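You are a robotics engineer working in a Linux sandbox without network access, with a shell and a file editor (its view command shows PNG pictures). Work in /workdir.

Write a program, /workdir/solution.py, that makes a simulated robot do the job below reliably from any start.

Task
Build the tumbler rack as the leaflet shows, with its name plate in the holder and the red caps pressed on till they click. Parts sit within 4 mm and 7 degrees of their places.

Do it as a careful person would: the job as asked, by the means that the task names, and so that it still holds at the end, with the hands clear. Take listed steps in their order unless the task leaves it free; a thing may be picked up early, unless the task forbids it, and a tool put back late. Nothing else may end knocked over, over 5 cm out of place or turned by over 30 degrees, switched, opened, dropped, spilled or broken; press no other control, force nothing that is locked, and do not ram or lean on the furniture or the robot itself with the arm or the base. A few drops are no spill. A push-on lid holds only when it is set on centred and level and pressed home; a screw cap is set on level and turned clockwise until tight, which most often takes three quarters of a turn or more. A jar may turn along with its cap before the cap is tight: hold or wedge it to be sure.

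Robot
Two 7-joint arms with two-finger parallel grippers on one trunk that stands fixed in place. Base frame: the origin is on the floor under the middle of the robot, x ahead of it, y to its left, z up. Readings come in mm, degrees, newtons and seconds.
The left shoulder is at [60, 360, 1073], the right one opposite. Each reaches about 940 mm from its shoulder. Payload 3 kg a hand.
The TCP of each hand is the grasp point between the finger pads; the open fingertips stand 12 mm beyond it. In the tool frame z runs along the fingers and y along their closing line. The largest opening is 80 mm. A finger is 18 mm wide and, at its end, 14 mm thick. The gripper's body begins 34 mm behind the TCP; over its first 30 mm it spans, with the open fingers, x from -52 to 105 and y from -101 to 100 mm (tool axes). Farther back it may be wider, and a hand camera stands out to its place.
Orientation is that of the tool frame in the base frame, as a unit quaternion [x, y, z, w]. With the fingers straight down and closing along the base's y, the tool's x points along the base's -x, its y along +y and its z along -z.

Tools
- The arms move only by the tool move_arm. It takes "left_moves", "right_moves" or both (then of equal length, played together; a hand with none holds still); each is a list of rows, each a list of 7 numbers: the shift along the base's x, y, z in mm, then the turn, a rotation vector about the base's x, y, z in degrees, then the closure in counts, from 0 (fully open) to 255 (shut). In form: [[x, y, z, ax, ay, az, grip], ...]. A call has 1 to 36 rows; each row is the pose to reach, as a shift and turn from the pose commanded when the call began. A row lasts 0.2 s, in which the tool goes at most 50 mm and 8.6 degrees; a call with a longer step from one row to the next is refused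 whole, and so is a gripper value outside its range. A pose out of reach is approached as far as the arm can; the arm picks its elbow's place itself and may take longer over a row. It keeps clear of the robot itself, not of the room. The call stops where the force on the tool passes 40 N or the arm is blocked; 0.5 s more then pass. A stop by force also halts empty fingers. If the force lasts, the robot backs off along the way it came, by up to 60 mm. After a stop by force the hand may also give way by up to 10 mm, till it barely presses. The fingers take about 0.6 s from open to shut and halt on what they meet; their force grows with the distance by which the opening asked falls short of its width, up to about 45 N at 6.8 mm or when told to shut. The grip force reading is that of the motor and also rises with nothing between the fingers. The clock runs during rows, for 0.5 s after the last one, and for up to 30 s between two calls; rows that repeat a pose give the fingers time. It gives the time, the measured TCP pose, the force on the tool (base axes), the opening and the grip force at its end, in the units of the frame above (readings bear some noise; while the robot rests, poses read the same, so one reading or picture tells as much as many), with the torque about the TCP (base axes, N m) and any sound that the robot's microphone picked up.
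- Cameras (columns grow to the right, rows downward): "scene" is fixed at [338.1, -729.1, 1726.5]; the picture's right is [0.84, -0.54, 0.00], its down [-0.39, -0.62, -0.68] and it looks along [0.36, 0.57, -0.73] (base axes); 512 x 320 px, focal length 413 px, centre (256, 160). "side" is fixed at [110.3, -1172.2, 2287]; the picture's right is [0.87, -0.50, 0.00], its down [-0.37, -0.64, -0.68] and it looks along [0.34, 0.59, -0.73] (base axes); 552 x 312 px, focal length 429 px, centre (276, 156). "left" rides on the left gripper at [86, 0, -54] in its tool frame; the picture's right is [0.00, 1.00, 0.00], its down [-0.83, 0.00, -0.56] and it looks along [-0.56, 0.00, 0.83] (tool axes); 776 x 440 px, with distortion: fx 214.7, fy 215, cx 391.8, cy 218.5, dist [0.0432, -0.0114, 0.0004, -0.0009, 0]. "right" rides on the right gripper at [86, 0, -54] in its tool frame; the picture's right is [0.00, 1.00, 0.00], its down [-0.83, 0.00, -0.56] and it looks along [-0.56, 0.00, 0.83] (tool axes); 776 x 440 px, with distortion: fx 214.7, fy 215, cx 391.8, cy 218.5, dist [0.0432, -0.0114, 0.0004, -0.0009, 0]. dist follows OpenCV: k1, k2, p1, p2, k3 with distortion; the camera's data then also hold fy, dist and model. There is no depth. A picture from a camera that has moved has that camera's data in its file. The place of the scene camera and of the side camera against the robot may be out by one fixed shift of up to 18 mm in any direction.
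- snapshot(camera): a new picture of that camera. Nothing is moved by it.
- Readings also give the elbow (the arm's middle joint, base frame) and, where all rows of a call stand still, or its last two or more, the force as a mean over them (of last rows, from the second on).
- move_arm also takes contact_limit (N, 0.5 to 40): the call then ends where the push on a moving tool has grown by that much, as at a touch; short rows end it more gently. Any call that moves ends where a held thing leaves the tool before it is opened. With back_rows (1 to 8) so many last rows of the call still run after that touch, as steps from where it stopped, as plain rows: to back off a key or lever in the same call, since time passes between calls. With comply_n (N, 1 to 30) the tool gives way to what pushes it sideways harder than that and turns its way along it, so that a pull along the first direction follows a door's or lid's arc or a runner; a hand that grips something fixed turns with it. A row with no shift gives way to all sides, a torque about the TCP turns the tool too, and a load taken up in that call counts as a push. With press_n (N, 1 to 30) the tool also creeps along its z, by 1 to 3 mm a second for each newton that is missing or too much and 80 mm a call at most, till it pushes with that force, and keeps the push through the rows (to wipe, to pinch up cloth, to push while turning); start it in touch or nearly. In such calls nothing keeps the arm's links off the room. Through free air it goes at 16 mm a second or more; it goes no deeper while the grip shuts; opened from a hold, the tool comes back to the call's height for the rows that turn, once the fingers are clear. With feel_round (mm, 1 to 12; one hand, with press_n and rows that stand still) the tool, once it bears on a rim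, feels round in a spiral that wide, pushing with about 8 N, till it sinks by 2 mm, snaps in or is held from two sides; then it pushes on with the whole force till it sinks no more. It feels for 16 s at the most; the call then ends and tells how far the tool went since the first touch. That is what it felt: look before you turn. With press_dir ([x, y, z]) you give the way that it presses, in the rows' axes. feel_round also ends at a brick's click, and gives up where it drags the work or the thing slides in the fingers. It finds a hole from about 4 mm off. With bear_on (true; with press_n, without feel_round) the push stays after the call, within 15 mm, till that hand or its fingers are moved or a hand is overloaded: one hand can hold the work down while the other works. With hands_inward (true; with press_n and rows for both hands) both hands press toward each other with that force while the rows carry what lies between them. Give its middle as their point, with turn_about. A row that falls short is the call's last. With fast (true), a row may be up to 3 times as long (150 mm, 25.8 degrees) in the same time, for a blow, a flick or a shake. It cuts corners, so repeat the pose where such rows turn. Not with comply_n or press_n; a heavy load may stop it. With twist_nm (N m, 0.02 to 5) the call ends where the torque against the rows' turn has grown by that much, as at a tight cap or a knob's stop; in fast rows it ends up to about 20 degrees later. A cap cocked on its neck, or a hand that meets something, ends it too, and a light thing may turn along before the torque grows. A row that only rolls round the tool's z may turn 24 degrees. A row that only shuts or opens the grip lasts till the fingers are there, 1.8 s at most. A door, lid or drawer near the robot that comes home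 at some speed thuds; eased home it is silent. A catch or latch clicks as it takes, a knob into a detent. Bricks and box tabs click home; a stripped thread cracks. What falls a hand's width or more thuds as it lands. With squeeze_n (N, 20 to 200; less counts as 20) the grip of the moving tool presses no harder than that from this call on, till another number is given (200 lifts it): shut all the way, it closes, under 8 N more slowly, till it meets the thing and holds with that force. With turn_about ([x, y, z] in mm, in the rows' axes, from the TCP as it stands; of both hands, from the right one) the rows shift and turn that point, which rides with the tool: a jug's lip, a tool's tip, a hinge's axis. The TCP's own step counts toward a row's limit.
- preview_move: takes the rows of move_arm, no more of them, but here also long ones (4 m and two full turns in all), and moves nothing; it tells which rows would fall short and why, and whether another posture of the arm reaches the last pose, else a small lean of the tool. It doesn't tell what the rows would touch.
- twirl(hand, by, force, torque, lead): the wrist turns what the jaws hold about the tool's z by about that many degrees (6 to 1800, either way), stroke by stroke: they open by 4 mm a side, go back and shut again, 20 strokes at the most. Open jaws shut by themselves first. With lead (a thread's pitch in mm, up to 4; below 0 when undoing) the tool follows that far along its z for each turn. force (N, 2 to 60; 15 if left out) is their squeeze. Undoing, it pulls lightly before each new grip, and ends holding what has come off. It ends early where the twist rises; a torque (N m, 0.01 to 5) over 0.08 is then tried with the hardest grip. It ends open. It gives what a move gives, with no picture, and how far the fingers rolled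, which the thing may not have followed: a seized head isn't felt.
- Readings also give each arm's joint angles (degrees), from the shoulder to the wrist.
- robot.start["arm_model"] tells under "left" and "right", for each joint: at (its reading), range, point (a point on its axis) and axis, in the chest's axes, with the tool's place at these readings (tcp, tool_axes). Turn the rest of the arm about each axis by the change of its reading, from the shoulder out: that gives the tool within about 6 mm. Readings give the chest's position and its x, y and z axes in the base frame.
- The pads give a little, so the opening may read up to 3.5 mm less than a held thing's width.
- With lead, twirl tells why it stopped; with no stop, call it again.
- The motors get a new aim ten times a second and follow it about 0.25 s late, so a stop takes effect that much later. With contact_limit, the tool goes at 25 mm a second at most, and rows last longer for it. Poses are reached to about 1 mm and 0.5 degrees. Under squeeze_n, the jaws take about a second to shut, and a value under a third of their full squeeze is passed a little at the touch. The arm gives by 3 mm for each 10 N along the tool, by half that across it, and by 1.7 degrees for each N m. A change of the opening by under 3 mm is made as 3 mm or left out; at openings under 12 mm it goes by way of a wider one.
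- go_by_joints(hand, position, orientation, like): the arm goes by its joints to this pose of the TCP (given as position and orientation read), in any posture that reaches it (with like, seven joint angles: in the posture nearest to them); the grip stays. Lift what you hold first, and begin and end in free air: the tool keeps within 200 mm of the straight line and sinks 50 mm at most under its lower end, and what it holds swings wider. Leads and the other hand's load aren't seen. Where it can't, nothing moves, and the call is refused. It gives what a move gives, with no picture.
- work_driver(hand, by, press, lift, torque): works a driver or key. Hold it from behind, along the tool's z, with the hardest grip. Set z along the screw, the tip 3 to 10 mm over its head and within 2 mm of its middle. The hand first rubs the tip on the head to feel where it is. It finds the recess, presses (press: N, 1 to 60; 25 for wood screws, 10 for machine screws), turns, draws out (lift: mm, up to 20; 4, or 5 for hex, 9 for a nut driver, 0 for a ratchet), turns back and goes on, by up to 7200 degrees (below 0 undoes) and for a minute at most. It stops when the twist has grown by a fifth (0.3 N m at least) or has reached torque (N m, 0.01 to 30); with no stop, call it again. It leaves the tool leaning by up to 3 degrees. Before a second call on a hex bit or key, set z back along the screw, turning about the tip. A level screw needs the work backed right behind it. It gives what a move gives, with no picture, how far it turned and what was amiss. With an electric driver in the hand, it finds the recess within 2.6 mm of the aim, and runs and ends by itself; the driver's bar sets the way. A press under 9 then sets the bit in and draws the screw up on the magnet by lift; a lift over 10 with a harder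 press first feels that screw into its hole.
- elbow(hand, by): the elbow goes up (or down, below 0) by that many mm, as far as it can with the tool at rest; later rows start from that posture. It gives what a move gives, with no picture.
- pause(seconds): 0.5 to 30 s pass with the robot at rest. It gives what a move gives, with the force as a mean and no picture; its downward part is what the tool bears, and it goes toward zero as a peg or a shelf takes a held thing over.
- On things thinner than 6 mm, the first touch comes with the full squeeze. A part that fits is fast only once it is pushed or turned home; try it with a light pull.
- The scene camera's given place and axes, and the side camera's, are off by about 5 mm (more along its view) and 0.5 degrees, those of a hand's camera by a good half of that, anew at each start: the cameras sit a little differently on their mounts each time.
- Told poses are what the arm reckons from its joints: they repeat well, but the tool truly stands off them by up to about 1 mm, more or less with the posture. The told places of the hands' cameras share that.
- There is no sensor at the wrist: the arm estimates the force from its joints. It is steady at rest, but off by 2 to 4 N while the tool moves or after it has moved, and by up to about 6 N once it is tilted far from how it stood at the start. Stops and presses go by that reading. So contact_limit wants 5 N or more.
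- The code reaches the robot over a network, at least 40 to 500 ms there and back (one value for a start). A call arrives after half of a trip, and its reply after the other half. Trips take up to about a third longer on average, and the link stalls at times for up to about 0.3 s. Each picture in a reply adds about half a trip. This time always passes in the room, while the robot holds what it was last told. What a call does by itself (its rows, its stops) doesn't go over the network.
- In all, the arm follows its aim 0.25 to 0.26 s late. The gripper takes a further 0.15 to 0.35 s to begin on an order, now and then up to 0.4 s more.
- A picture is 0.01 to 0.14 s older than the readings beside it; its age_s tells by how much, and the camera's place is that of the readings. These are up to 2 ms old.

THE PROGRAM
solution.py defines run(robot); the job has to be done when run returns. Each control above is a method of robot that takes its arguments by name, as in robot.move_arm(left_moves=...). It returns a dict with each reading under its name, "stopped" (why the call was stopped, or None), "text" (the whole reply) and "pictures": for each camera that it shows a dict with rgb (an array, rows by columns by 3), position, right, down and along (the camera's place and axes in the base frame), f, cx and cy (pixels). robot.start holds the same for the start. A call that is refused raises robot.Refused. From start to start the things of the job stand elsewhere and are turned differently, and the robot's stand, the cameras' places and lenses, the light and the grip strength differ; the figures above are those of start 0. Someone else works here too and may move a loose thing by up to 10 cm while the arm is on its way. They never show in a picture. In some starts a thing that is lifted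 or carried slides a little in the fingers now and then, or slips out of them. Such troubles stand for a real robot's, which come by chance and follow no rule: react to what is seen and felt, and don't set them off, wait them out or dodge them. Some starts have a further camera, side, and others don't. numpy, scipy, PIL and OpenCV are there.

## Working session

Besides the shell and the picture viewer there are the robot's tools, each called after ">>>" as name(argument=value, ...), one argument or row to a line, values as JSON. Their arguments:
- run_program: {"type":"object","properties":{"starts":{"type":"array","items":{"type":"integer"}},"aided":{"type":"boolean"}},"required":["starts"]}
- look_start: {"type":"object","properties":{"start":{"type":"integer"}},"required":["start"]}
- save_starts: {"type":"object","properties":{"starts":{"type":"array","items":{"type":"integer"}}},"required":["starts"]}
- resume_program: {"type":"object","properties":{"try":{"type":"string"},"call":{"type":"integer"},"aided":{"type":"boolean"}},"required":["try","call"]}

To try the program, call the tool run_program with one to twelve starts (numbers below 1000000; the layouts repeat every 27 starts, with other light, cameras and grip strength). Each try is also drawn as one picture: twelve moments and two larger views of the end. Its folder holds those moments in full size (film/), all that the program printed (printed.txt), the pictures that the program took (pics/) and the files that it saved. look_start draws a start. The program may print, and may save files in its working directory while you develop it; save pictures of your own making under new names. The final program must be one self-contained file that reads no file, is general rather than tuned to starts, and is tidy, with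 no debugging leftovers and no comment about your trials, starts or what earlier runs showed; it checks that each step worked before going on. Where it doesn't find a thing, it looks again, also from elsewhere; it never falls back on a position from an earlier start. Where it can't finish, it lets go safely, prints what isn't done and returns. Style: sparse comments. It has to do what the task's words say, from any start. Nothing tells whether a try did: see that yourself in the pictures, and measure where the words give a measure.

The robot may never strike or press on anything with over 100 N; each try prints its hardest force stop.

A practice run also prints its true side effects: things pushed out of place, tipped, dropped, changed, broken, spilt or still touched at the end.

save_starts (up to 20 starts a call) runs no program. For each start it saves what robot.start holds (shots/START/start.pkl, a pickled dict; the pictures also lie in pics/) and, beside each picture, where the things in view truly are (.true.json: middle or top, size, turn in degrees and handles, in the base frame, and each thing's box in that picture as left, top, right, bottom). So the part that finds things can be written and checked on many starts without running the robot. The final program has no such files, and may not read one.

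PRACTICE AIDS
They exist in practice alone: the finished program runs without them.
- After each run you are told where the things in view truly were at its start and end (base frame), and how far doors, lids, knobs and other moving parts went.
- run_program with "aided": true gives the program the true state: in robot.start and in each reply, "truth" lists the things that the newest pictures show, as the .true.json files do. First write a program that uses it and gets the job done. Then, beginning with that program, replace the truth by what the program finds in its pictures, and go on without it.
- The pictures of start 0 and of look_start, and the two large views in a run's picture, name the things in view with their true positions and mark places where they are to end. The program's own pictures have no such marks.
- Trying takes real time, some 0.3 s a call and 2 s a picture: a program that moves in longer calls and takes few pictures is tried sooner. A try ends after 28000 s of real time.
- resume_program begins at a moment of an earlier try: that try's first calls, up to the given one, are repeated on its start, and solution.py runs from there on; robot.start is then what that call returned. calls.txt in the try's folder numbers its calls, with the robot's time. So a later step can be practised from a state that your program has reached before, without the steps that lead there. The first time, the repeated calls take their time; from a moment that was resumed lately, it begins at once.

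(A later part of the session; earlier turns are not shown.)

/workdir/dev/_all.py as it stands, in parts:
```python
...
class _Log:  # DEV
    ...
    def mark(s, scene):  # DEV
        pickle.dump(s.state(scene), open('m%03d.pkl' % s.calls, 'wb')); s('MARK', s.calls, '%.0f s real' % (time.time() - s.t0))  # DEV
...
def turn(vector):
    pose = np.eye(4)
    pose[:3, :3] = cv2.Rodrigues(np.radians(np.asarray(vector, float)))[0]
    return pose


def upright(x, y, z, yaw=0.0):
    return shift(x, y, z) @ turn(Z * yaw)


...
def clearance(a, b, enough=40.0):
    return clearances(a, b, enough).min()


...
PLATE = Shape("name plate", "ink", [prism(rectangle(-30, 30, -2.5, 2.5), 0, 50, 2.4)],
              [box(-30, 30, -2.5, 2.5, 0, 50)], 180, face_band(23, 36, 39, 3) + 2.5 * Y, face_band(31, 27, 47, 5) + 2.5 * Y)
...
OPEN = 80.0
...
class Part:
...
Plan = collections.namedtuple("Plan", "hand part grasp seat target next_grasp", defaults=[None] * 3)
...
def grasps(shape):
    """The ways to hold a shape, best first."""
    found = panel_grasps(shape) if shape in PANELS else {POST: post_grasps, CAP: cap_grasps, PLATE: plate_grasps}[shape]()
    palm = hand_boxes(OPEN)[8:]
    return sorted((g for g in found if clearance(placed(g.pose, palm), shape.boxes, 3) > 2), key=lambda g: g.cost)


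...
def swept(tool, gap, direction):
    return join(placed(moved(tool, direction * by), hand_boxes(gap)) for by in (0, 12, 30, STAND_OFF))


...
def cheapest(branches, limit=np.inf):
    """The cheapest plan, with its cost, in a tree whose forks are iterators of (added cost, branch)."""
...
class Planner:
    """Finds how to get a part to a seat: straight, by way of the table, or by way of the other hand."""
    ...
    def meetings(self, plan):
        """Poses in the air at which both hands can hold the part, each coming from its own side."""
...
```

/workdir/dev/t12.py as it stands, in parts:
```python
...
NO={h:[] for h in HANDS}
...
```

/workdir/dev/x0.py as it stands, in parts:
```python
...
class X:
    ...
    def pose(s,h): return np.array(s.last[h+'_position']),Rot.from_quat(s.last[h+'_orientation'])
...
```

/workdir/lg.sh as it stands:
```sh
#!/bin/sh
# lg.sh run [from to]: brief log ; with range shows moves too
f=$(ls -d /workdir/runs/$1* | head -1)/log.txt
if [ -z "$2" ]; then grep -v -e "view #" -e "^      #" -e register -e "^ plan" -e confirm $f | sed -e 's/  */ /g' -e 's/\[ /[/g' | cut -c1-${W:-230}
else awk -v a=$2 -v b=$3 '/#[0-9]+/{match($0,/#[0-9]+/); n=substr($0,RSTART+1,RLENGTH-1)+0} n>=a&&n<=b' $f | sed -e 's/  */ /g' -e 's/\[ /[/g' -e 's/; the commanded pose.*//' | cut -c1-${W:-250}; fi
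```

```bash
cd /workdir && ./lg.sh 023_start39 | sed -n '22,140p' | grep -v -e "^ still" -e "^ mat" | cut -c1-215 | head -90
```

```text
MARK 12 87 s real
floor off [-82.1 -30.9 0. 0. 0. -9.4]
floor off [-20.7 -9.2 0. 0. 0. -6.5]
floor off [-5. -3.9 0. 0. 0. -5.2]
MARK 26 166 s real
PLAN name plate right 0.85 from [684.9 -235. 748.1] yaw 90.0 tilt 0.1 to [559.6 33.7 746. ] yaw 95.2 tilt 0.0 seat grasp [0. 0. 42.] (5, 21) [-0. 0. 0. 90.] [0. 0. -0. 95.] 164.40 165.67
SETBACK the name plate slipped out 
MARK 39 208 s real
 not name plate [677.4 -239.4 754.8] yaw 92.2 tilt 7.0 0.28 339 0.50 0
 not name plate [560. 82.2 732.1] yaw -86.6 tilt 8.8 0.63 283 0.50 0
 not name plate [689.5 -239.9 748. ] yaw 94.4 tilt 0.0 0.23 211 0.50 0
 not name plate [590.3 132.4 740.1] yaw -90.4 tilt 94.6 0.75 296 0.50 0
 not name plate [689.9 -241.2 743.7] yaw 89.9 tilt 4.3 0.48 172 0.50 0
 found name plate [636.3 -134.3 750.9] yaw -86.4 tilt 89.9 0.79 936 0.50 0
PLAN name plate right 38.06 from [636.3 -134.3 750.9] yaw -86.4 tilt 89.9 to [688.6 -153.5 1053.5] yaw 180.0 tilt 160.0 HANDOVER grasp [0. -10.4 25. ] (50, 58) [0. -0. 0. 94.] [90. -0. 0. -20.] 155.16 185.70
SETBACK the name plate slipped out 
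MARK 69 376 s real
 not name plate [683.5 -240. 748. ] yaw 97.8 tilt 0.0 0.27 216 0.50 0
 not name plate [683.5 -240. 748. ] yaw 97.8 tilt 0.0 0.27 216 0.50 0
 not name plate [683.3 -241.9 735.2] yaw 89.5 tilt 6.7 0.55 160 0.50 0
 found name plate [630.4 -128.9 751. ] yaw 80.7 tilt 89.8 0.82 986 0.50 0
PLAN name plate right 38.04 from [630.4 -128.9 751. ] yaw 80.7 tilt 89.8 to [692.9 -153.9 1051.4] yaw 0.0 tilt 148.9 HANDOVER grasp [0. 10.4 25. ] (50, 58) [0. -0. 0. 81.] [90. -0. 0. -31.] 161.58 185.69
 held 0.88 [82.3 93.4] 202 [-3.6 -0. 1.3 -0.5 0.2 -0.1] [0.8 0.5 0.8 0.2 0.2 0.3] [-0.1 -0.3 -0.5 -0.3 0.5 0.4]
 unwound right [-4.8, -6.5, -3.4, 135.8, -0.4, 50.2, -7.9]
 held 0.74 [63.8 84.2] 187 [0. -0. 0.4 -0. 0.1 -0. ] [0.8 0.5 0.8 0.2 0.2 0.3] [0.2 0.6 0.3 -0.2 -0.8 -0.2]
 held 0.84 [80.9 86.9] 184 [-0.1 0.1 0.8 -0. -0. -0. ] [0.8 0.5 0.8 0.2 0.2 0.3] [-0.1 -0.2 -0. 0.3 0.5 0.3]
 held 0.77 [69. 85.2] 188 [-0.2 -0.1 0.9 0.2 0.1 0.2] [0.8 0.5 0.8 0.2 0.2 0.2] [0.1 0.7 0.1 -0.4 -1. -0. ]
 held 0.80 [77.3 82.4] 185 [-0.3 0. 0.9 0.2 -0.2 0.1] [0.8 0.5 0.8 0.2 0.2 0.3] [0.3 -0.1 -0.2 -0.2 0.4 0.3]
 held 0.86 [85.4 87.1] 188 [-0.1 -0.1 -0. 0. 0.2 0. ] [0.8 0.5 0.8 0.2 0.2 0.2] [0.2 0.5 0. -0.4 -0.5 0.1]
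 held 0.77 [68.7 85.5] 185 [-0.1 0. 0.2 0.4 -0.3 -0.1] [0.8 0.5 0.8 0.2 0.2 0.4] [-0.1 -0.2 -0.1 0.1 0.3 0.2]
 held 0.55 [27.9 83.8] 187 [0.5 0. 1.1 0.2 0.3 0.1] [0.8 0.5 0.9 0.2 0.5 0.4] [0.2 0.8 0.1 -0.1 -1.2 -0.2]
 held 0.81 [76.6 84.3] 186 [-0.5 0.1 1.6 0.1 0.5 -0. ] [0.8 0.5 0.8 0.2 0.2 0.3] [0.2 -0.3 -0.1 0. 0.9 0.4]
 held 0.81 [77.5 85.1] 189 [-0.4 -0. 0.7 0.2 0.1 0.2] [0.8 0.5 0.8 0.2 0.2 0.2] [0.1 0.4 0.1 -0.2 -0.7 -0.1]
 held 0.83 [86.9 79.5] 187 [-0.2 0. 0.1 0.5 0.1 0. ] [0.8 0.5 0.8 0.2 0.2 0.3] [0.1 -0.2 -0.1 0.1 0.2 0.3]
 held 0.81 [75.7 85.9] 187 [0.1 -0.1 -0. 0.2 0.4 -0.1] [0.8 0.5 0.8 0.2 0.2 0.3] [0.3 0.6 -0.2 -0.5 -0.6 0.5]
 held 0.85 [80.3 90.1] 187 [0.2 -0. 0.4 0. 0.1 0.1] [0.8 0.5 0.8 0.2 0.2 0.3] [-0.1 -0.2 0.4 0.1 0.3 -0.5]
 held 0.81 [81.1 81.7] 189 [-0.6 -0. 0.1 -0. -0. 0.2] [0.8 0.5 0.8 0.2 0.2 0.2] [0.2 0.7 0.3 -0.3 -0.7 -0.2]
 held 0.80 [72.2 88.4] 187 [0.1 0. 0.9 0.3 0.1 -0.1] [0.8 0.5 0.8 0.2 0.2 0.4] [0.2 -0.5 0.1 -0.2 0.8 -0. ]
 held 0.81 [77.2 84.7] 187 [-0.4 -0.1 0.3 -0.1 0.3 -0.2] [0.8 0.5 0.8 0.2 0.2 0.2] [0.2 0.3 0.1 -0.4 -0.4 0. ]
 held 0.78 [73.2 81.9] 186 [-0.4 -0.2 0.3 0.3 -0.2 -0.2] [0.8 0.5 0.8 0.2 0.2 0.3] [0.1 -0.5 0.4 0.4 0.6 -0.5]
 held 0.78 [70.5 86.3] 188 [-0.2 -0. 0.8 0.2 0.2 -0.4] [0.8 0.5 0.8 0.2 0.2 0.2] [0.2 0.4 0.2 -0.2 -0.6 -0.2]
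SETBACK the name plate slipped out 
MARK 334 1695 s real
 forget corner post [811.4 -154.7 747.7] yaw -50.7 tilt 0.1
 not name plate [679.4 -240.2 750.5] yaw 90.5 tilt 2.3 0.38 258 0.50 0
 not name plate [680.4 -238.9 748.2] yaw 89.7 tilt 0.0 0.43 189 0.50 0
 found name plate [728.3 -207.8 750.5] yaw 94.8 tilt 89.8 0.75 595 0.50 0
PLAN name plate right 38.19 from [728.3 -207.8 750.5] yaw 94.8 tilt 89.8 to [692.9 -153.8 1051.4] yaw 0.0 tilt 148.9 HANDOVER grasp [0. 10.4 25. ] (50, 58) [-0. -0. 0. 95.] [90. -0. 0. -31.] 89.03 185.69
 held 0.79 [70. 86.4] 202 [0.3 0.2 0.9 -0.3 0.5 -0.2] [0.8 0.5 0.8 0.2 0.3 0.4] [-0. -0.1 0.2 0.2 0.5 0.2]
 held 0.65 [47.6 82.7] 187 [-0. -0. 0.4 0.1 -0. -0. ] [0.8 0.5 0.8 0.2 0.2 0.3] [0.1 0.8 0.3 -0.2 -0.9 -0.2]
 held 0.80 [79.9 80.2] 185 [0.1 0.1 1.2 0.1 -0.2 0.1] [0.8 0.5 0.8 0.2 0.2 0.3] [0.2 -0.6 -0.3 0. 1. 0.6]
 held 0.77 [68.8 85.4] 187 [0.6 -0.1 0.9 -0.2 0.1 0.1] [0.8 0.5 0.8 0.2 0.2 0.3] [0.3 0.5 0.2 -0.7 -0.9 -0.1]
 held 0.86 [80. 91.4] 187 [-0.3 0. 0.8 0.3 0.1 -0. ] [0.8 0.5 0.8 0.2 0.2 0.3] [0. -0.4 -0. 0. 0.6 0.2]
 held 0.81 [75.3 87. ] 190 [0.8 0. 1.4 -0.2 0.4 -0.1] [0.8 0.5 0.8 0.2 0.2 0.2] [0.2 0.4 0.5 -0.3 -0.9 -0.5]
 held 0.85 [82.1 88.4] 186 [-0.2 0.3 0.4 0.3 0.3 0. ] [0.8 0.5 0.8 0.2 0.2 0.3] [0.3 -0.5 0.1 0.1 0.7 0.7]
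 held 0.78 [72.1 85. ] 187 [0.3 -0.1 0.6 0.4 0.1 -0.1] [0.8 0.5 0.8 0.2 0.2 0.3] [0.2 0.5 0.3 -0.3 -0.7 -0.3]
 held 0.68 [76.2 60.3] 187 [-0.1 0.2 0.2 0.7 0.2 -0. ] [0.8 0.5 0.8 0.2 0.2 0.4] [0.1 -0.3 -0.1 0.2 0.4 0.8]
 held 0.79 [72.9 84.9] 187 [-0.3 -0. 0.3 0.2 0.7 -0.1] [0.8 0.5 0.8 0.2 0.2 0.2] [0.2 0.6 0.2 -0.2 -0.8 -0.1]
 held 0.77 [78.8 75. ] 186 [-0.5 -0.2 0.8 0.3 -0.1 -0.1] [0.8 0.5 0.8 0.2 0.2 0.3] [0.1 -0.2 0.3 0.5 0.5 -0.5]
 held 0.80 [72.7 87.7] 188 [-0.1 0. 0.8 0.1 -0.2 -0.4] [0.8 0.5 0.8 0.2 0.3 0.2] [0.1 0.6 0.3 -0. -0.8 -0.3]
 held 0.83 [80.8 84.4] 186 [-0. 0.1 0.2 0.3 0.1 -0.1] [0.8 0.5 0.8 0.2 0.2 0.3] [-0. -0.1 0.1 0.2 0.2 0.3]
 held 0.84 [82.5 84.9] 187 [0.1 -0. -0.4 0.1 0.3 -0.1] [0.8 0.5 0.8 0.2 0.2 0.2] [0.1 0.6 0.3 -0.2 -0.5 -0.3]
 held 0.79 [80.3 78. ] 187 [-0.3 0.1 -0. 0.3 0.2 -0. ] [0.8 0.5 0.8 0.2 0.2 0.3] [-0.1 -0.2 -0.2 0.3 0.2 0.5]
```

View /workdir/runs/023_start39/film.png

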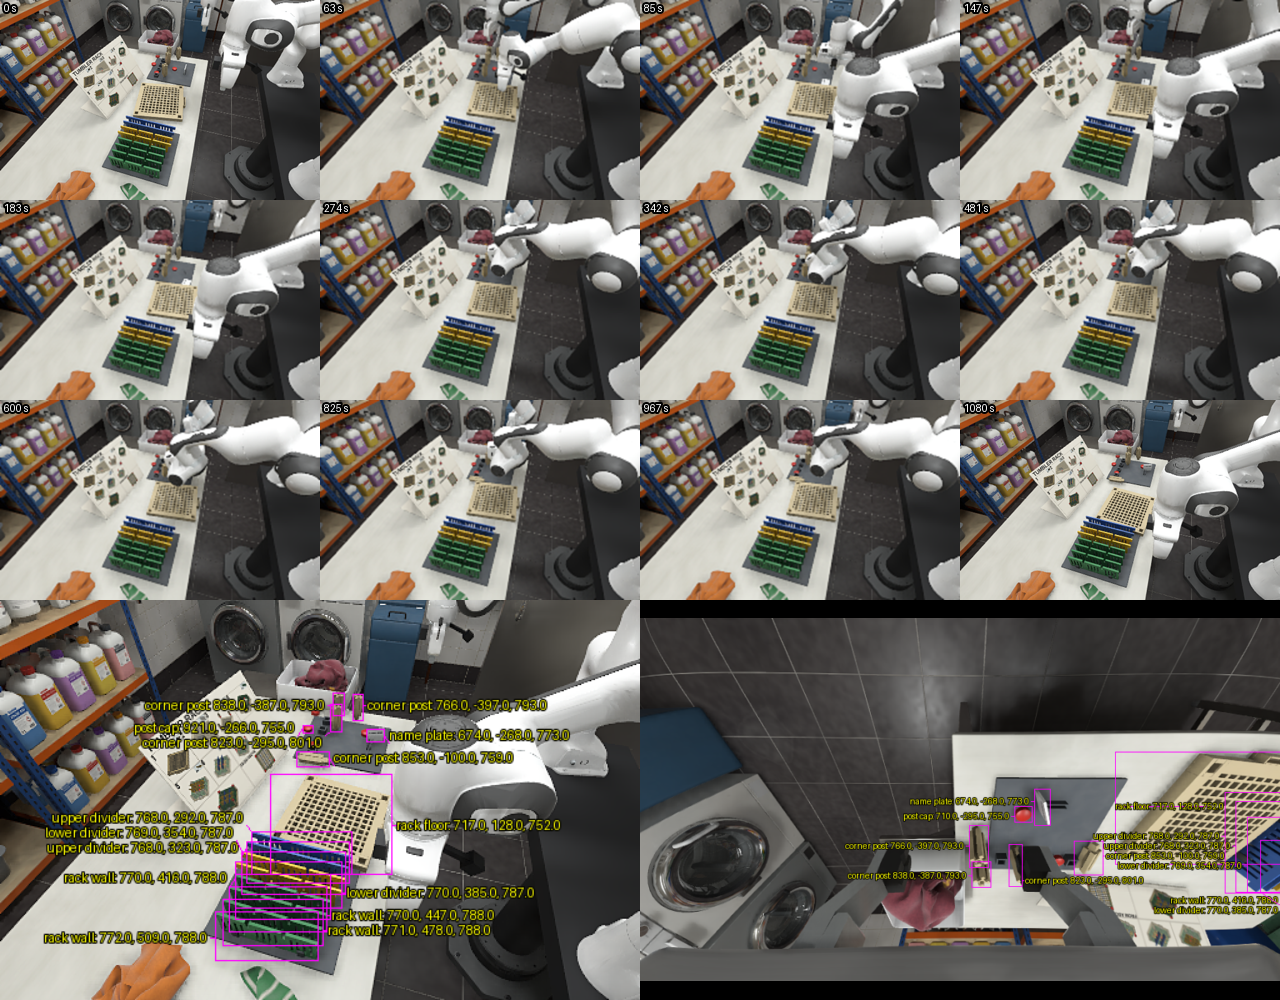

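```bash
cd /workdir && grep -n "^ plan" runs/023_start39/log.txt | sed -e 's/  */ /g' -e 's/\[ /[/g' | cut -c1-230 | head -8; echo; W=330 ./lg.sh 023_start39 13 39 | grep -v -e "view #" | sed -e 's/q \[[^]]*\]//' | cut -c1-260
```

```text
70: plan name plate right 0.34 from [684.5 -233.9 775.4] yaw 89.9 tilt 0.1 to [559.6 33.7 746. ] yaw 95.2 tilt 0.0 seat grasp [0.4 0. 41.7] (5, 80.0) [0. 0. -0. 90.] [-0. -0. 0. 95.] 167.94 165.22
117: plan name plate right 32.72 from [635.9 -133.7 779.3] yaw -86.3 tilt 90.0 to [688.6 -153.5 1053.5] yaw 179.8 tilt 160.0 HANDOVER grasp [-0.4 -10.4 24.7] (49, 80.0) [0. 0. -0. 94.] [90. 0. -0. -20.] 159.49 185.10
164: plan name plate right 32.73 from [630. -128. 778.8] yaw 80.4 tilt 89.9 to [696.4 -153.8 1048.9] yaw 0.2 tilt 139.1 HANDOVER grasp [-0.1 11.2 25.5] (49, 80.0) [1. 0. -0. 81.] [90. -0. 0. -41.] 164.52 186.75
177: plan name plate left 32.72 from [698.4 -152.2 1047.5] yaw 0.7 tilt 139.3 to [688.6 -153.9 1053.5] yaw 0.0 tilt 160.0 HANDOVER grasp [0. -5.1 24.9] (59, 80.0) [-90. -1. 0. -49.] [-90. -0. 0. -70.] 106.43 106.39
192: plan name plate right 32.71 from [688.1 -154.6 1053.4] yaw 0.4 tilt 160.1 to [694.9 -154. 1050.1] yaw 0.3 tilt 143.4 HANDOVER grasp [-0.6 4.6 24.9] (49, 80.0) [90. 0. -0. -20.] [90. 0. -0. -36.] 186.42 186.17
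206: plan name plate left 32.72 from [695.4 -152.3 1050.7] yaw 0.0 tilt 143.0 to [688.6 -153.9 1053.5] yaw 0.0 tilt 160.0 HANDOVER grasp [-0. -4.7 24.9] (59, 80.0) [-90. -0. 0. -53.] [-90. -0. 0. -70.] 106.87 106.21
220: plan name plate right 32.72 from [688.5 -155.4 1053.5] yaw 0.2 tilt 160.1 to [694.9 -153.9 1050. ] yaw 0.2 tilt 143.3 HANDOVER grasp [-0.2 5.3 25. ] (49, 80.0) [90. -0. 0. -20.] [90. -0. 0. -37.] 186.95 186.46
234: plan name plate left 32.71 from [695.3 -152.9 1050.5] yaw -0.3 tilt 143.4 to [688.6 -153.9 1053.5] yaw 0.0 tilt 160.0 HANDOVER grasp [-0. -4.7 25.4] (59, 80.0) [-90. 1. 0. -54.] [-90. 0. 0. -70.] 105.55 106.15

 #13 t44 l 8 [739.4 67.3 886. ] [0. -0. 9.] err [-0.3 -0.4 0.4 -0.1 0.2 -0.1] F [-0.7 -0.2 1.5] gap 68.00  
 register left 0.85 0.62 663 [-0.2 0. 0.8 0. 0.2 -0. ]
 #15 t46 l 4 [739.1 67.3 786. ] [0. -0. 9.] err [-0.3 0.1 0.1 0. -0.1 -0.1] F [-0.2 -2. 0.3] gap 68.00  
 #16 t48 l 1 [739.1 67.3 772. ] [0. -0. 9.] err [-0.2 -0.4 4.2 0. -0.1 -0.1] F [-0.2 -2.2 0.9] gap 68.00  {'contact_limit': 6} stopped in row 1 (left hand): the force on the tool changed by as much as was asked
 #17 t51 l 13 [653.5 41.9 776.2] [0. -0. 0.] err [2.4 0.7 0.2 -0. -0.1 0.3] F [2.4 0.1 8.8] gap 68.00  {'press_n': 10, 'press_dir': [0, 0, -1]} 
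 #18 t52 l 3 [655.9 42.6 893. ] [0. -0. 0.] err [-2.4 0.1 -5.7 -0.2 0.2 -0.1] F [-0.3 -1.7 0.5] gap 68.00  
 register left 0.87 0.52 658 [20.7 9.2 0.4 -0.1 0. 6.5]
floor off [-20.7 -9.2 0. 0. 0. -6.5]
 #20 t56 l 3 [677.6 47.5 886. ] [0. -0. 7.] err [-0. -0.1 0.2 0.2 -0.2 -0.1] F [-0.1 -1. 2.4] gap 68.00  
 register left 0.84 0.62 665 [0.1 -0.4 0.9 0. 0.1 0. ]
 #22 t58 l 4 [677.7 47.1 786. ] [0. -0. 7.] err [0.6 -0.6 0.9 0.2 -0.2 -0.1] F [-1.3 0.3 0.1] gap 68.00  
 #23 t59 l 1 [677.7 47.1 772. ] [0. -0. 7.] err [-0. 0.1 4.1 0.2 -0.1 -0.1] F [-1.4 -0.4 1.5] gap 68.00  {'contact_limit': 6} stopped in row 1 (left hand): the force on the tool changed by as much as was asked
 #24 t61 l 4 [653.5 42.1 776.1] [-0. -0. -0.] err [3. -0. 0.3 -0. -0.3 0.3] F [3.9 0.4 9.4] gap 68.00  {'press_n': 10, 'press_dir': [0, 0, -1]} 
 #25 t62 l 3 [656.5 42.1 893. ] [0. -0. 0.] err [-3.1 -0.1 -6.9 -0. 0.3 -0.1] F [-0.9 -0.7 0. ] gap 68.00  
 register left 0.86 0.52 659 [5. 3.9 0.3 0. 0.1 5.2]
floor off [-5. -3.9 0. 0. 0. -5.2]
MARK 26 166 s real
PLAN name plate right 0.85 from [684.9 -235. 748.1] yaw 90.0 tilt 0.1 to [559.6 33.7 746. ] yaw 95.2 tilt 0.0 seat grasp [0. 0. 42.] (5, 21) [-0. 0. 0. 90.] [0. 0. -0. 95.] 164.40 165.67
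 #27 t68 l 14 [540. 430. 1010.] [0. -0. 0.] err [0.1 0.2 0. -0. 0. 0.2] F [-0.4 -0.6 0.2] gap 68.00  
 #30 t72 r 15 [685.1 -235. 845.1] [-0. 0. 90.] err [-0.4 0.5 -0.4 0. -0.1 -0. ] F [-1.3 0.9 0.1] gap 20.50  
 confirm name plate 0.95 96 0.50 [-0.1 1. -0.2 0.1 -0.1 -0. ]
 #32 t74 r 2 [684.8 -234. 819.9] [0. 0. 90.] err [0.2 -0.4 0.5 -0.1 -0. -0.1] F [-1.5 0.9 -0.3] gap 20.50  
 #33 t76 r 2 [684.8 -234. 789.9] [0. 0. 90.] err [0.2 0.4 -0.4 -0.1 -0. -0.1] F [-1.8 0.2 -0.3] gap 20.50  {'contact_limit': 8} 
 #34 t77 r 1 [684.8 -233.9 789.8] [0. 0. 90.] err [0.2 0.3 -0.2 -0.1 -0. -0.1] F [-1.9 0.1 -0.3] gap 4.60  
 #35 t79 r 3 [684.9 -233.8 817.7] [0. 0. 90.] err [-0.4 0.3 -0.6 -0. -0. -0.1] F [0.2 -1.2 -1.7] gap 4.60  
 plan name plate right 0.34 from [684.5 -233.9 775.4] yaw 89.9 tilt 0.1 to [559.6 33.7 746. ] yaw 95.2 tilt 0.0 seat grasp [0.4 0. 41.7] (5, 80.0) [0. 0. -0. 90.] [-0. -0. 0. 95.] 167.94 165.22
 #37 t82 r 15 [559.6 34.2 827.7] [-0. -0. 95.] err [66.9 -144.4 -1.7 -0.2 0.1 -3. ] F [-0.7 -0.4 -0.5] gap 0.00  stopped in row 8 (right hand): the held thing left the tool
SETBACK the name plate slipped out 
 #38 t83 r 1 [626.5 -110.2 826. ] [-0. 0. 92.] err [-0.1 0.5 -0.2 0.2 0.2 0.2] F [-1.6 0.2 0. ] gap 12.90  
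 #39 t85 r 4 [626.7 -109.7 890.8] [-0. 0. 92.] err [-0.1 -0.7 0.6 -0.1 -0.1 -0.2] F [-1.7 -0.8 -0.8] gap 12.90  
MARK 39 208 s real
```

```bash
cd /workdir && grep -e register -e "stopped" -e heard -e SETBACK -e "^  mat" runs/023_start39/log.txt | sed -e 's/  */ /g' -e 's/q \[[^]]*\]//' -e 's/err \[[^]]*\]//' | cut -c1-260 | tail -32
```

```text
 register left 0.86 0.52 659 [5. 3.9 0.3 0. 0.1 5.2]
 #37 t82 r 15 [559.6 34.2 827.7] [-0. -0. 95.]  F [-0.7 -0.4 -0.5] gap 0.00  stopped in row 8 (right hand): the held thing left the tool; the commanded pose is now the measured one
SETBACK the name plate slipped out 
 register right 0.92 0.62 703 [ 0.1 -0.5 -0.2 -0. 0.1 0.1]
 mat left 0.67 443 0.68 [-0.7 1.1 0. -0. 0. 0.2]
 mat right 0.84 540 0.84 [ 0. 0.8 0.1 -0. 0. 0.1]
 register left 0.91 0.62 712 [ 0.3 0.2 0.5 0. 0. -0.2]
 mat left 0.66 771 0.68 [ 0. 1.3 0. -0. -0. 0. ]
 mat right 0.82 946 0.83 [0.3 0.3 0.1 0. 0. 0.1]
 register left 0.92 0.62 704 [-0.1 0.1 0.7 -0. 0.1 0. ]
 mat left 0.65 969 0.68 [-0. 1. 0.1 -0. -0. 0. ]
 mat right 0.81 1457 0.82 [0.1 0.2 0.1 0. 0. 0.1]
 #67 t161 r 24 [ 680.5 -163.8 1030.1] [ 90. 0. -20.]  F [-2.3 1.4 -0.7] gap 2.70  stopped in row 7 (right hand): the held thing left the tool; the commanded pose is now the measured one
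SETBACK the name plate slipped out 
 register right 0.93 0.62 712 [-0. -0.7 -0.2 -0. -0. 0.1]
 mat left 0.65 405 0.67 [-0.8 1.1 -0. -0. 0. 0. ]
 mat right 0.85 466 0.85 [-0. -0.1 0.2 0. 0. 0.1]
 register right 0.93 0.62 712 [ 0. -0. -0.2 -0. -0. 0. ]
 mat left 0.68 749 0.70 [-0.2 0.9 0. -0. 0. 0. ]
 mat right 0.80 949 0.80 [0.1 0.1 0.1 0. 0. 0.1]
 register left 0.93 0.62 711 [ 0.3 0.3 0.6 -0.1 -0. -0.2]
 mat left 0.65 969 0.68 [-0.3 0.5 0.1 -0. 0. 0. ]
 mat right 0.80 1493 0.80 [-0. -0.1 0.1 0. 0. 0.1]
 #332 t655 l 18 [ 540. 430. 1010.] [ 0. -0. 0.]  F [ 2.9 -3.8 -2.4] gap 72.20  heard: thud, thud | stopped in row 4 (right hand): the held thing left the tool; the commanded pose is now the measured one
SETBACK the name plate slipped out 
 register right 0.94 0.62 710 [-0.5 0.1 -0. -0. 0. 0.1]
 mat left 0.58 347 0.62 [-1.5 1.5 -0. -0. -0. 0.1]
 mat right 0.83 451 0.84 [-0.1 -0.3 0.1 0. 0. 0.1]
 register right 0.94 0.62 710 [ 0. 0. -0.1 -0. 0. 0. ]
 mat left 0.64 523 0.65 [-0.4 0.7 0. -0. 0. 0.1]
 mat right 0.82 880 0.83 [-0.1 -0.2 0.1 0. 0. 0.1]
 #549 t1062 l 3 [ 679.9 -274. 740. ] [-90. -1. -59.]  F [ 5.2 -3.2 -4.7] gap 59.30  {'contact_limit': 6} stopped in row 1 (left hand): the force on the tool changed by as much as was asked; the commanded pose now lies on the row's line, as far along as the too
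```

```bash
cd /workdir/dev && cat > t34.py <<'E'
from t12 import *
sc=mark('023_start39',69)
part=Part(PLATE,upright(630.4,-128.9,751,80.7)@turn(X*90)); 
P=Planner(sc,PLATE,NO)
gs=[g for g in grasps(PLATE) if g.width==60 and abs(g.pose[2,2])<.01 and abs(g.pose[2,3]-25)<.1][:8]
def room(grasp): return swept(grasp.pose, min(grasp.width + 20, OPEN), -grasp.pose[:3, 2])
T=P.takers('right',part)
print([(round(c,1),g.width) for c,g in T[:12]])
for g in gs:
    print('giver',g.pose[:3,3],g.pose[:3,0],[round(clearance(room(g),room(t),20),1) for c,t in T[:20]])
    for c,t in [x for x in T[:30] if clearance(room(g),room(x[1]),20)>3][:3]:
        print('   ',round(c,1),t.pose[:3,2],t.width,cheapest(P.meetings(Plan('left',part,g,next_grasp=t)))[0])
E
python3 t34.py
```

```text
[(np.float64(0.9), 5), (np.float64(1.0), 5), (np.float64(1.7), 5), (np.float64(1.8), 5), (np.float64(1.8), 5), (np.float64(1.8), 5), (np.float64(2.6), 5), (np.float64(2.6), 5), (np.float64(2.6), 5), (np.float64(2.7), 5), (np.float64(2.9), 60), (np.float64(2.9), 60)]
giver [ 0.    5.35 25.  ] [-0. -0.  1.] [np.float64(-41.8), np.float64(-41.8), np.float64(-37.4), np.float64(-37.4), np.float64(-37.4), np.float64(-37.4), np.float64(-26.4), np.float64(-26.4), np.float64(-26.4), np.float64(-26.4), np.float64(-4.3), np.float64(-26.3), np.float64(-15.4), np.float64(-15.4), np.float64(-15.4), np.float64(-15.4), np.float64(-5.6), np.float64(-14.2), np.float64(-29.2), np.float64(-25.3)]
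giver [ 0.    5.35 25.  ] [ 0. -0. -1.] [np.float64(-2.0), np.float64(-2.0), np.float64(-4.9), np.float64(-4.9), np.float64(-4.9), np.float64(-4.9), np.float64(-6.7), np.float64(-6.7), np.float64(-6.7), np.float64(-6.7), np.float64(-4.3), np.float64(-4.3), np.float64(-7.2), np.float64(-7.2), np.float64(-7.2), np.float64(-7.2), np.float64(-5.6), np.float64(-5.3), np.float64(-5.4), np.float64(-5.6)]
giver [ 0.   -5.35 25.  ] [-0.  0. -1.] [np.float64(-2.0), np.float64(-2.0), np.float64(-4.9), np.float64(-4.9), np.float64(-4.9), np.float64(-4.9), np.float64(-6.7), np.float64(-6.7), np.float64(-6.7), np.float64(-6.7), np.float64(-4.3), np.float64(-4.3), np.float64(-7.2), np.float64(-7.2), np.float64(-7.2), np.float64(-7.2), np.float64(-5.4), np.float64(-5.6), np.float64(-5.6), np.float64(-5.3)]
giver [ 0.   -5.35 25.  ] [0. 0. 1.] [np.float64(-41.8), np.float64(-41.8), np.float64(-37.4), np.float64(-37.4), np.float64(-37.4), np.float64(-37.4), np.float64(-26.4), np.float64(-26.4), np.float64(-26.4), np.float64(-26.4), np.float64(-26.3), np.float64(-4.3), np.float64(-15.4), np.float64(-15.4), np.float64(-15.4), np.float64(-15.4), np.float64(-29.2), np.float64(-25.3), np.float64(-5.6), np.float64(-14.2)]
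giver [ 0.   10.45 25.  ] [-0. -0.  1.] [np.float64(-41.8), np.float64(-41.8), np.float64(-37.4), np.float64(-37.4), np.float64(-37.4), np.float64(-37.4), np.float64(-26.4), np.float64(-26.4), np.float64(-26.4), np.float64(-26.4), np.float64(-4.3), np.float64(-21.7), np.float64(-15.4), np.float64(-15.4), np.float64(-15.4), np.float64(-15.4), np.float64(-4.7), np.float64(-9.1), np.float64(-32.0), np.float64(-22.3)]
giver [-0.73  8.31 25.  ] [-0. -0.  1.] [np.float64(-41.8), np.float64(-41.8), np.float64(-31.2), np.float64(-43.4), np.float64(-43.4), np.float64(-31.2), np.float64(-20.5), np.float64(-33.1), np.float64(-33.1), np.float64(-20.5), np.float64(-4.3), np.float64(-23.9), np.float64(-9.9), np.float64(-21.6), np.float64(-21.6), np.float64(-9.9), np.float64(-5.7), np.float64(-12.7), np.float64(-27.0), np.float64(-25.2)]
giver [ 0.73  8.31 25.  ] [-0. -0.  1.] [np.float64(-41.8), np.float64(-41.8), np.float64(-43.4), np.float64(-31.2), np.float64(-31.2), np.float64(-43.4), np.float64(-33.1), np.float64(-20.5), np.float64(-20.5), np.float64(-33.1), np.float64(-4.3), np.float64(-23.9), np.float64(-21.6), np.float64(-9.9), np.float64(-9.9), np.float64(-21.6), np.float64(-5.7), np.float64(-12.7), np.float64(-27.0), np.float64(-25.2)]
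giver [ 0.   10.45 25.  ] [ 0. -0. -1.] [np.float64(-2.0), np.float64(-2.0), np.float64(-4.9), np.float64(-4.9), np.float64(-4.9), np.float64(-4.9), np.float64(-6.7), np.float64(-6.7), np.float64(-6.7), np.float64(-6.7), np.float64(-4.3), np.float64(-4.3), np.float64(-7.2), np.float64(-7.2), np.float64(-7.2), np.float64(-7.2), np.float64(-4.7), np.float64(-5.7), np.float64(-5.7), np.float64(-4.7)]
```

```bash
cd /workdir; for r in runs/023* runs/020_start1 runs/020_start5 runs/020_start22; do echo $r $(grep MARK $r/log.txt | tail -1) $(stat -c %y $r/v003.pkl $r/log.txt $r/film.png 2>/dev/null| cut -c12-19); done; tail -3 runs/023_start53/calls.txt | cut -c1-200; grep -n "SETBACK" -B6 -A14 runs/023_start52/log.txt | grep -v -e "view #" | sed -e 's/  */ /g' -e 's/q \[[^]]*\]//' -e 's/err \[[^]]*\]//' | cut -c1-200; ./lg.sh 023_start52 | tail -32 | grep -v -e still -e "^ mat" | cut -c1-200
```

```text
runs/023_start39 MARK 334 1695 s real 13:54:22 14:41:23 00:00:00
runs/023_start52 MARK 368 1770 s real 13:54:22 14:26:18 00:00:00
runs/023_start53 MARK 334 1669 s real 13:54:22 14:23:51 00:00:00
runs/023_start59 MARK 445 2340 s real 13:54:23 14:36:36 00:00:00
runs/020_start1 MARK 12 127 s real 12:39:04 12:41:04 00:00:00
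runs/020_start5 MARK 12 126 s real 12:39:09 12:41:07 00:00:00
runs/020_start22 MARK 12 103 s real 12:37:18 12:38:52 00:00:00
350 622.0 s move_arm
351 623.2 s move_arm
352 627.8 s move_arm
457- #315 t494 r 3 [ 792.4 -406.8 784.1] [ 7. -7. 45.]  F [-1.1 2.2 1.6] gap 52.30  
458- #316 t495 r 2 [ 792.4 -406.7 763.2] [ 7. -7. 45.]  F [0.7 0.9 0.8] gap 52.30  {'contact_limit': 8} 
459- #317 t497 r 1 [ 792.4 -406.7 763.1] [ 7. -7. 45.]  F [0.9 0.6 0.5] gap 32.50  
460- #318 t498 r 3 [ 792.3 -406.7 790.9] [ 7. -7. 45.]  F [-0.7 1.1 0.6] gap 32.50  
461- plan post cap right 0.71 from [ 792.2 -406.6 776.4] yaw 0.1 tilt 0.3 to [ 819.5 -130.9 844. ] yaw -3.5 tilt 0.0 seat grasp [ 0. 0. 14.7] (32, 80.0) [ 7. -7. 0. 45.] [ 7. -7. 0. 42.] 89.46 44.62
462- #320 t500 r 16 [ 819.5 -130.8 889.7] [ 7. -7. 42.]  F [-0.9 -0.7 -1.4] gap 22.70  stopped in row 6 (right hand): the held thing left the tool; the commanded pose is now the measured one
463:SETBACK the post cap slipped out 
464- #321 t502 r 1 [ 805.9 -271.3 793.1] [ 7. -7. 43.]  F [-2. 0.8 -0.9] gap 35.70  
465- #322 t503 r 4 [ 806.1 -271.3 857.9] [ 7. -7. 43.]  F [-0.3 0.5 -0.5] gap 35.70  
466-MARK 322 1440 s real
467- #323 t506 r 13 [ 780. -280. 997.] [ -0. -0. -10.]  F [0.1 1.8 2.5] gap 80.00  
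469- #325 t510 r 16 [ 730. -240. 997.] [ 0. 0. 95.]  F [-2.3 1.1 0.7] gap 80.00  
471- #327 t514 r 12 [ 750. -440. 997.] [ 0. -0. 20.]  F [-2. 0.7 0.8] gap 80.00  
473- register right 0.79 0.62 799 [ 0.8 0.8 -0.1 0. -0.1 -0.3]
474- mat left 0.86 173 0.88 [ 0.9 -2. -0. 0. 0. 0.2]
475- mat right 0.90 438 0.90 [-0.2 0.1 0.1 0. -0. -0.1]
476- found post cap [ 792. -324.4 748.1] yaw -21.4 tilt 0.1 0.91 117 0.97 0
477-PLAN post cap right 2.55 from [ 792. -324.4 748.1] yaw -21.4 tilt 0.1 to [ 819.6 -130.6 844. ] yaw -18.8 tilt 0.0 seat grasp [ 0. 0. 15.2] (34, 52) [ 6. -8. 0. 39.] [ 7. -8. 0. 41.] 91.17 44.86
 lowered [0.2 1. 0.9 0.1 -0. -0.3]
 pressed [2.8 2.3 -3.3 0.6 -1.5 -0.3] True
MARK 309 1398 s real
PLAN post cap right 2.57 from [792.2 -407.1 748.6] yaw 0.1 tilt 0.0 to [819.5 -130.9 844. ] yaw -3.5 tilt 0.0 seat grasp [0. 0. 15.2] (34, 52) [7. -7. 0. 45.] [7. -7. 0. 41.] 85.58 45.05
SETBACK the post cap slipped out 
MARK 322 1440 s real
 found post cap [792. -324.4 748.1] yaw -21.4 tilt 0.1 0.91 117 0.97 0
PLAN post cap right 2.55 from [792. -324.4 748.1] yaw -21.4 tilt 0.1 to [819.6 -130.6 844. ] yaw -18.8 tilt 0.0 seat grasp [0. 0. 15.2] (34, 52) [6. -8. 0. 39.] [7. -8. 0. 41.] 91.17 44.86
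 held 0.75 [75.4] 27 [-0.4 -0. -0. 0. -1.8 -0. ] [1.8 0.3 1.4 0.7 2.3 0.8] [0. -0. 0.]
 lowered [0.5 0.6 0.9 0.2 -0. 0.3]
 pressed [2.9 0.8 -1. 0.3 -0.7 0.2] True
MARK 345 1544 s real
PLAN post cap right 5.38 from [828.5 -474.9 745.8] yaw -0.1 tilt 15.4 to [599.4 120.2 844. ] yaw 116.2 tilt 0.0 seat grasp [0. 0. 16.8] (34, 52) [-21. -10. 0. -76.] [25. -29. 0. 41.] 56.46 183.82
 held 0.83 [82.8] 27 [0.2 -0. -0.2 0.3 1.3 -0.2] [1.2 0.7 0.6 0.5 2. 0.8] [-0. 0. 0.]
 lowered [0.5 0.5 0.8 0.2 0. 0.1]
 pressed [1.3 1.2 -2.5 0.7 -0.7 0.2] True
MARK 362 1647 s real
PLAN post cap right 0.00 from [914.5 -486.9 740.4] yaw -0.2 tilt 0.0 to [879.5 -486.9 740.4] yaw -0.2 tilt 0.0 SHOVE grasp [4.7 -4.8 32.2] (0, 0) [-15. -27. 0. 90.] [-15. -27. 0. 90.] 7.27 41.04
MARK 368 1770 s real
 found post cap [882. -485.8 740.8] yaw -0.1 tilt 0.0 0.93 109 0.91 0
PLAN post cap right 9.33 from [882. -485.8 740.8] yaw -0.1 tilt 0.0 to [584.2 -115.9 844. ] yaw -3.8 tilt 0.0 seat grasp [0. 0. 16.7] (34, 42) [-26. -15. 0. 120.] [-27. -13. 0. 116.] 15.16 221.15
 held 0.90 [90.3] 25 [-1. -0. 0.4 -0. -0. -0. ] [0.5 0.3 1.3 0.7 1.3 0.8] [-0. 0. -0.]
 lowered [0.8 -0.1 5.6 -0.1 0.2 0.2]
 pressed [1.5 1.5 -2.6 0.2 -0.1 0.2] True
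 unwound right [-3.3, -6.2, -5.1, 135.3, -0.1, 51.1, -8.2]
```

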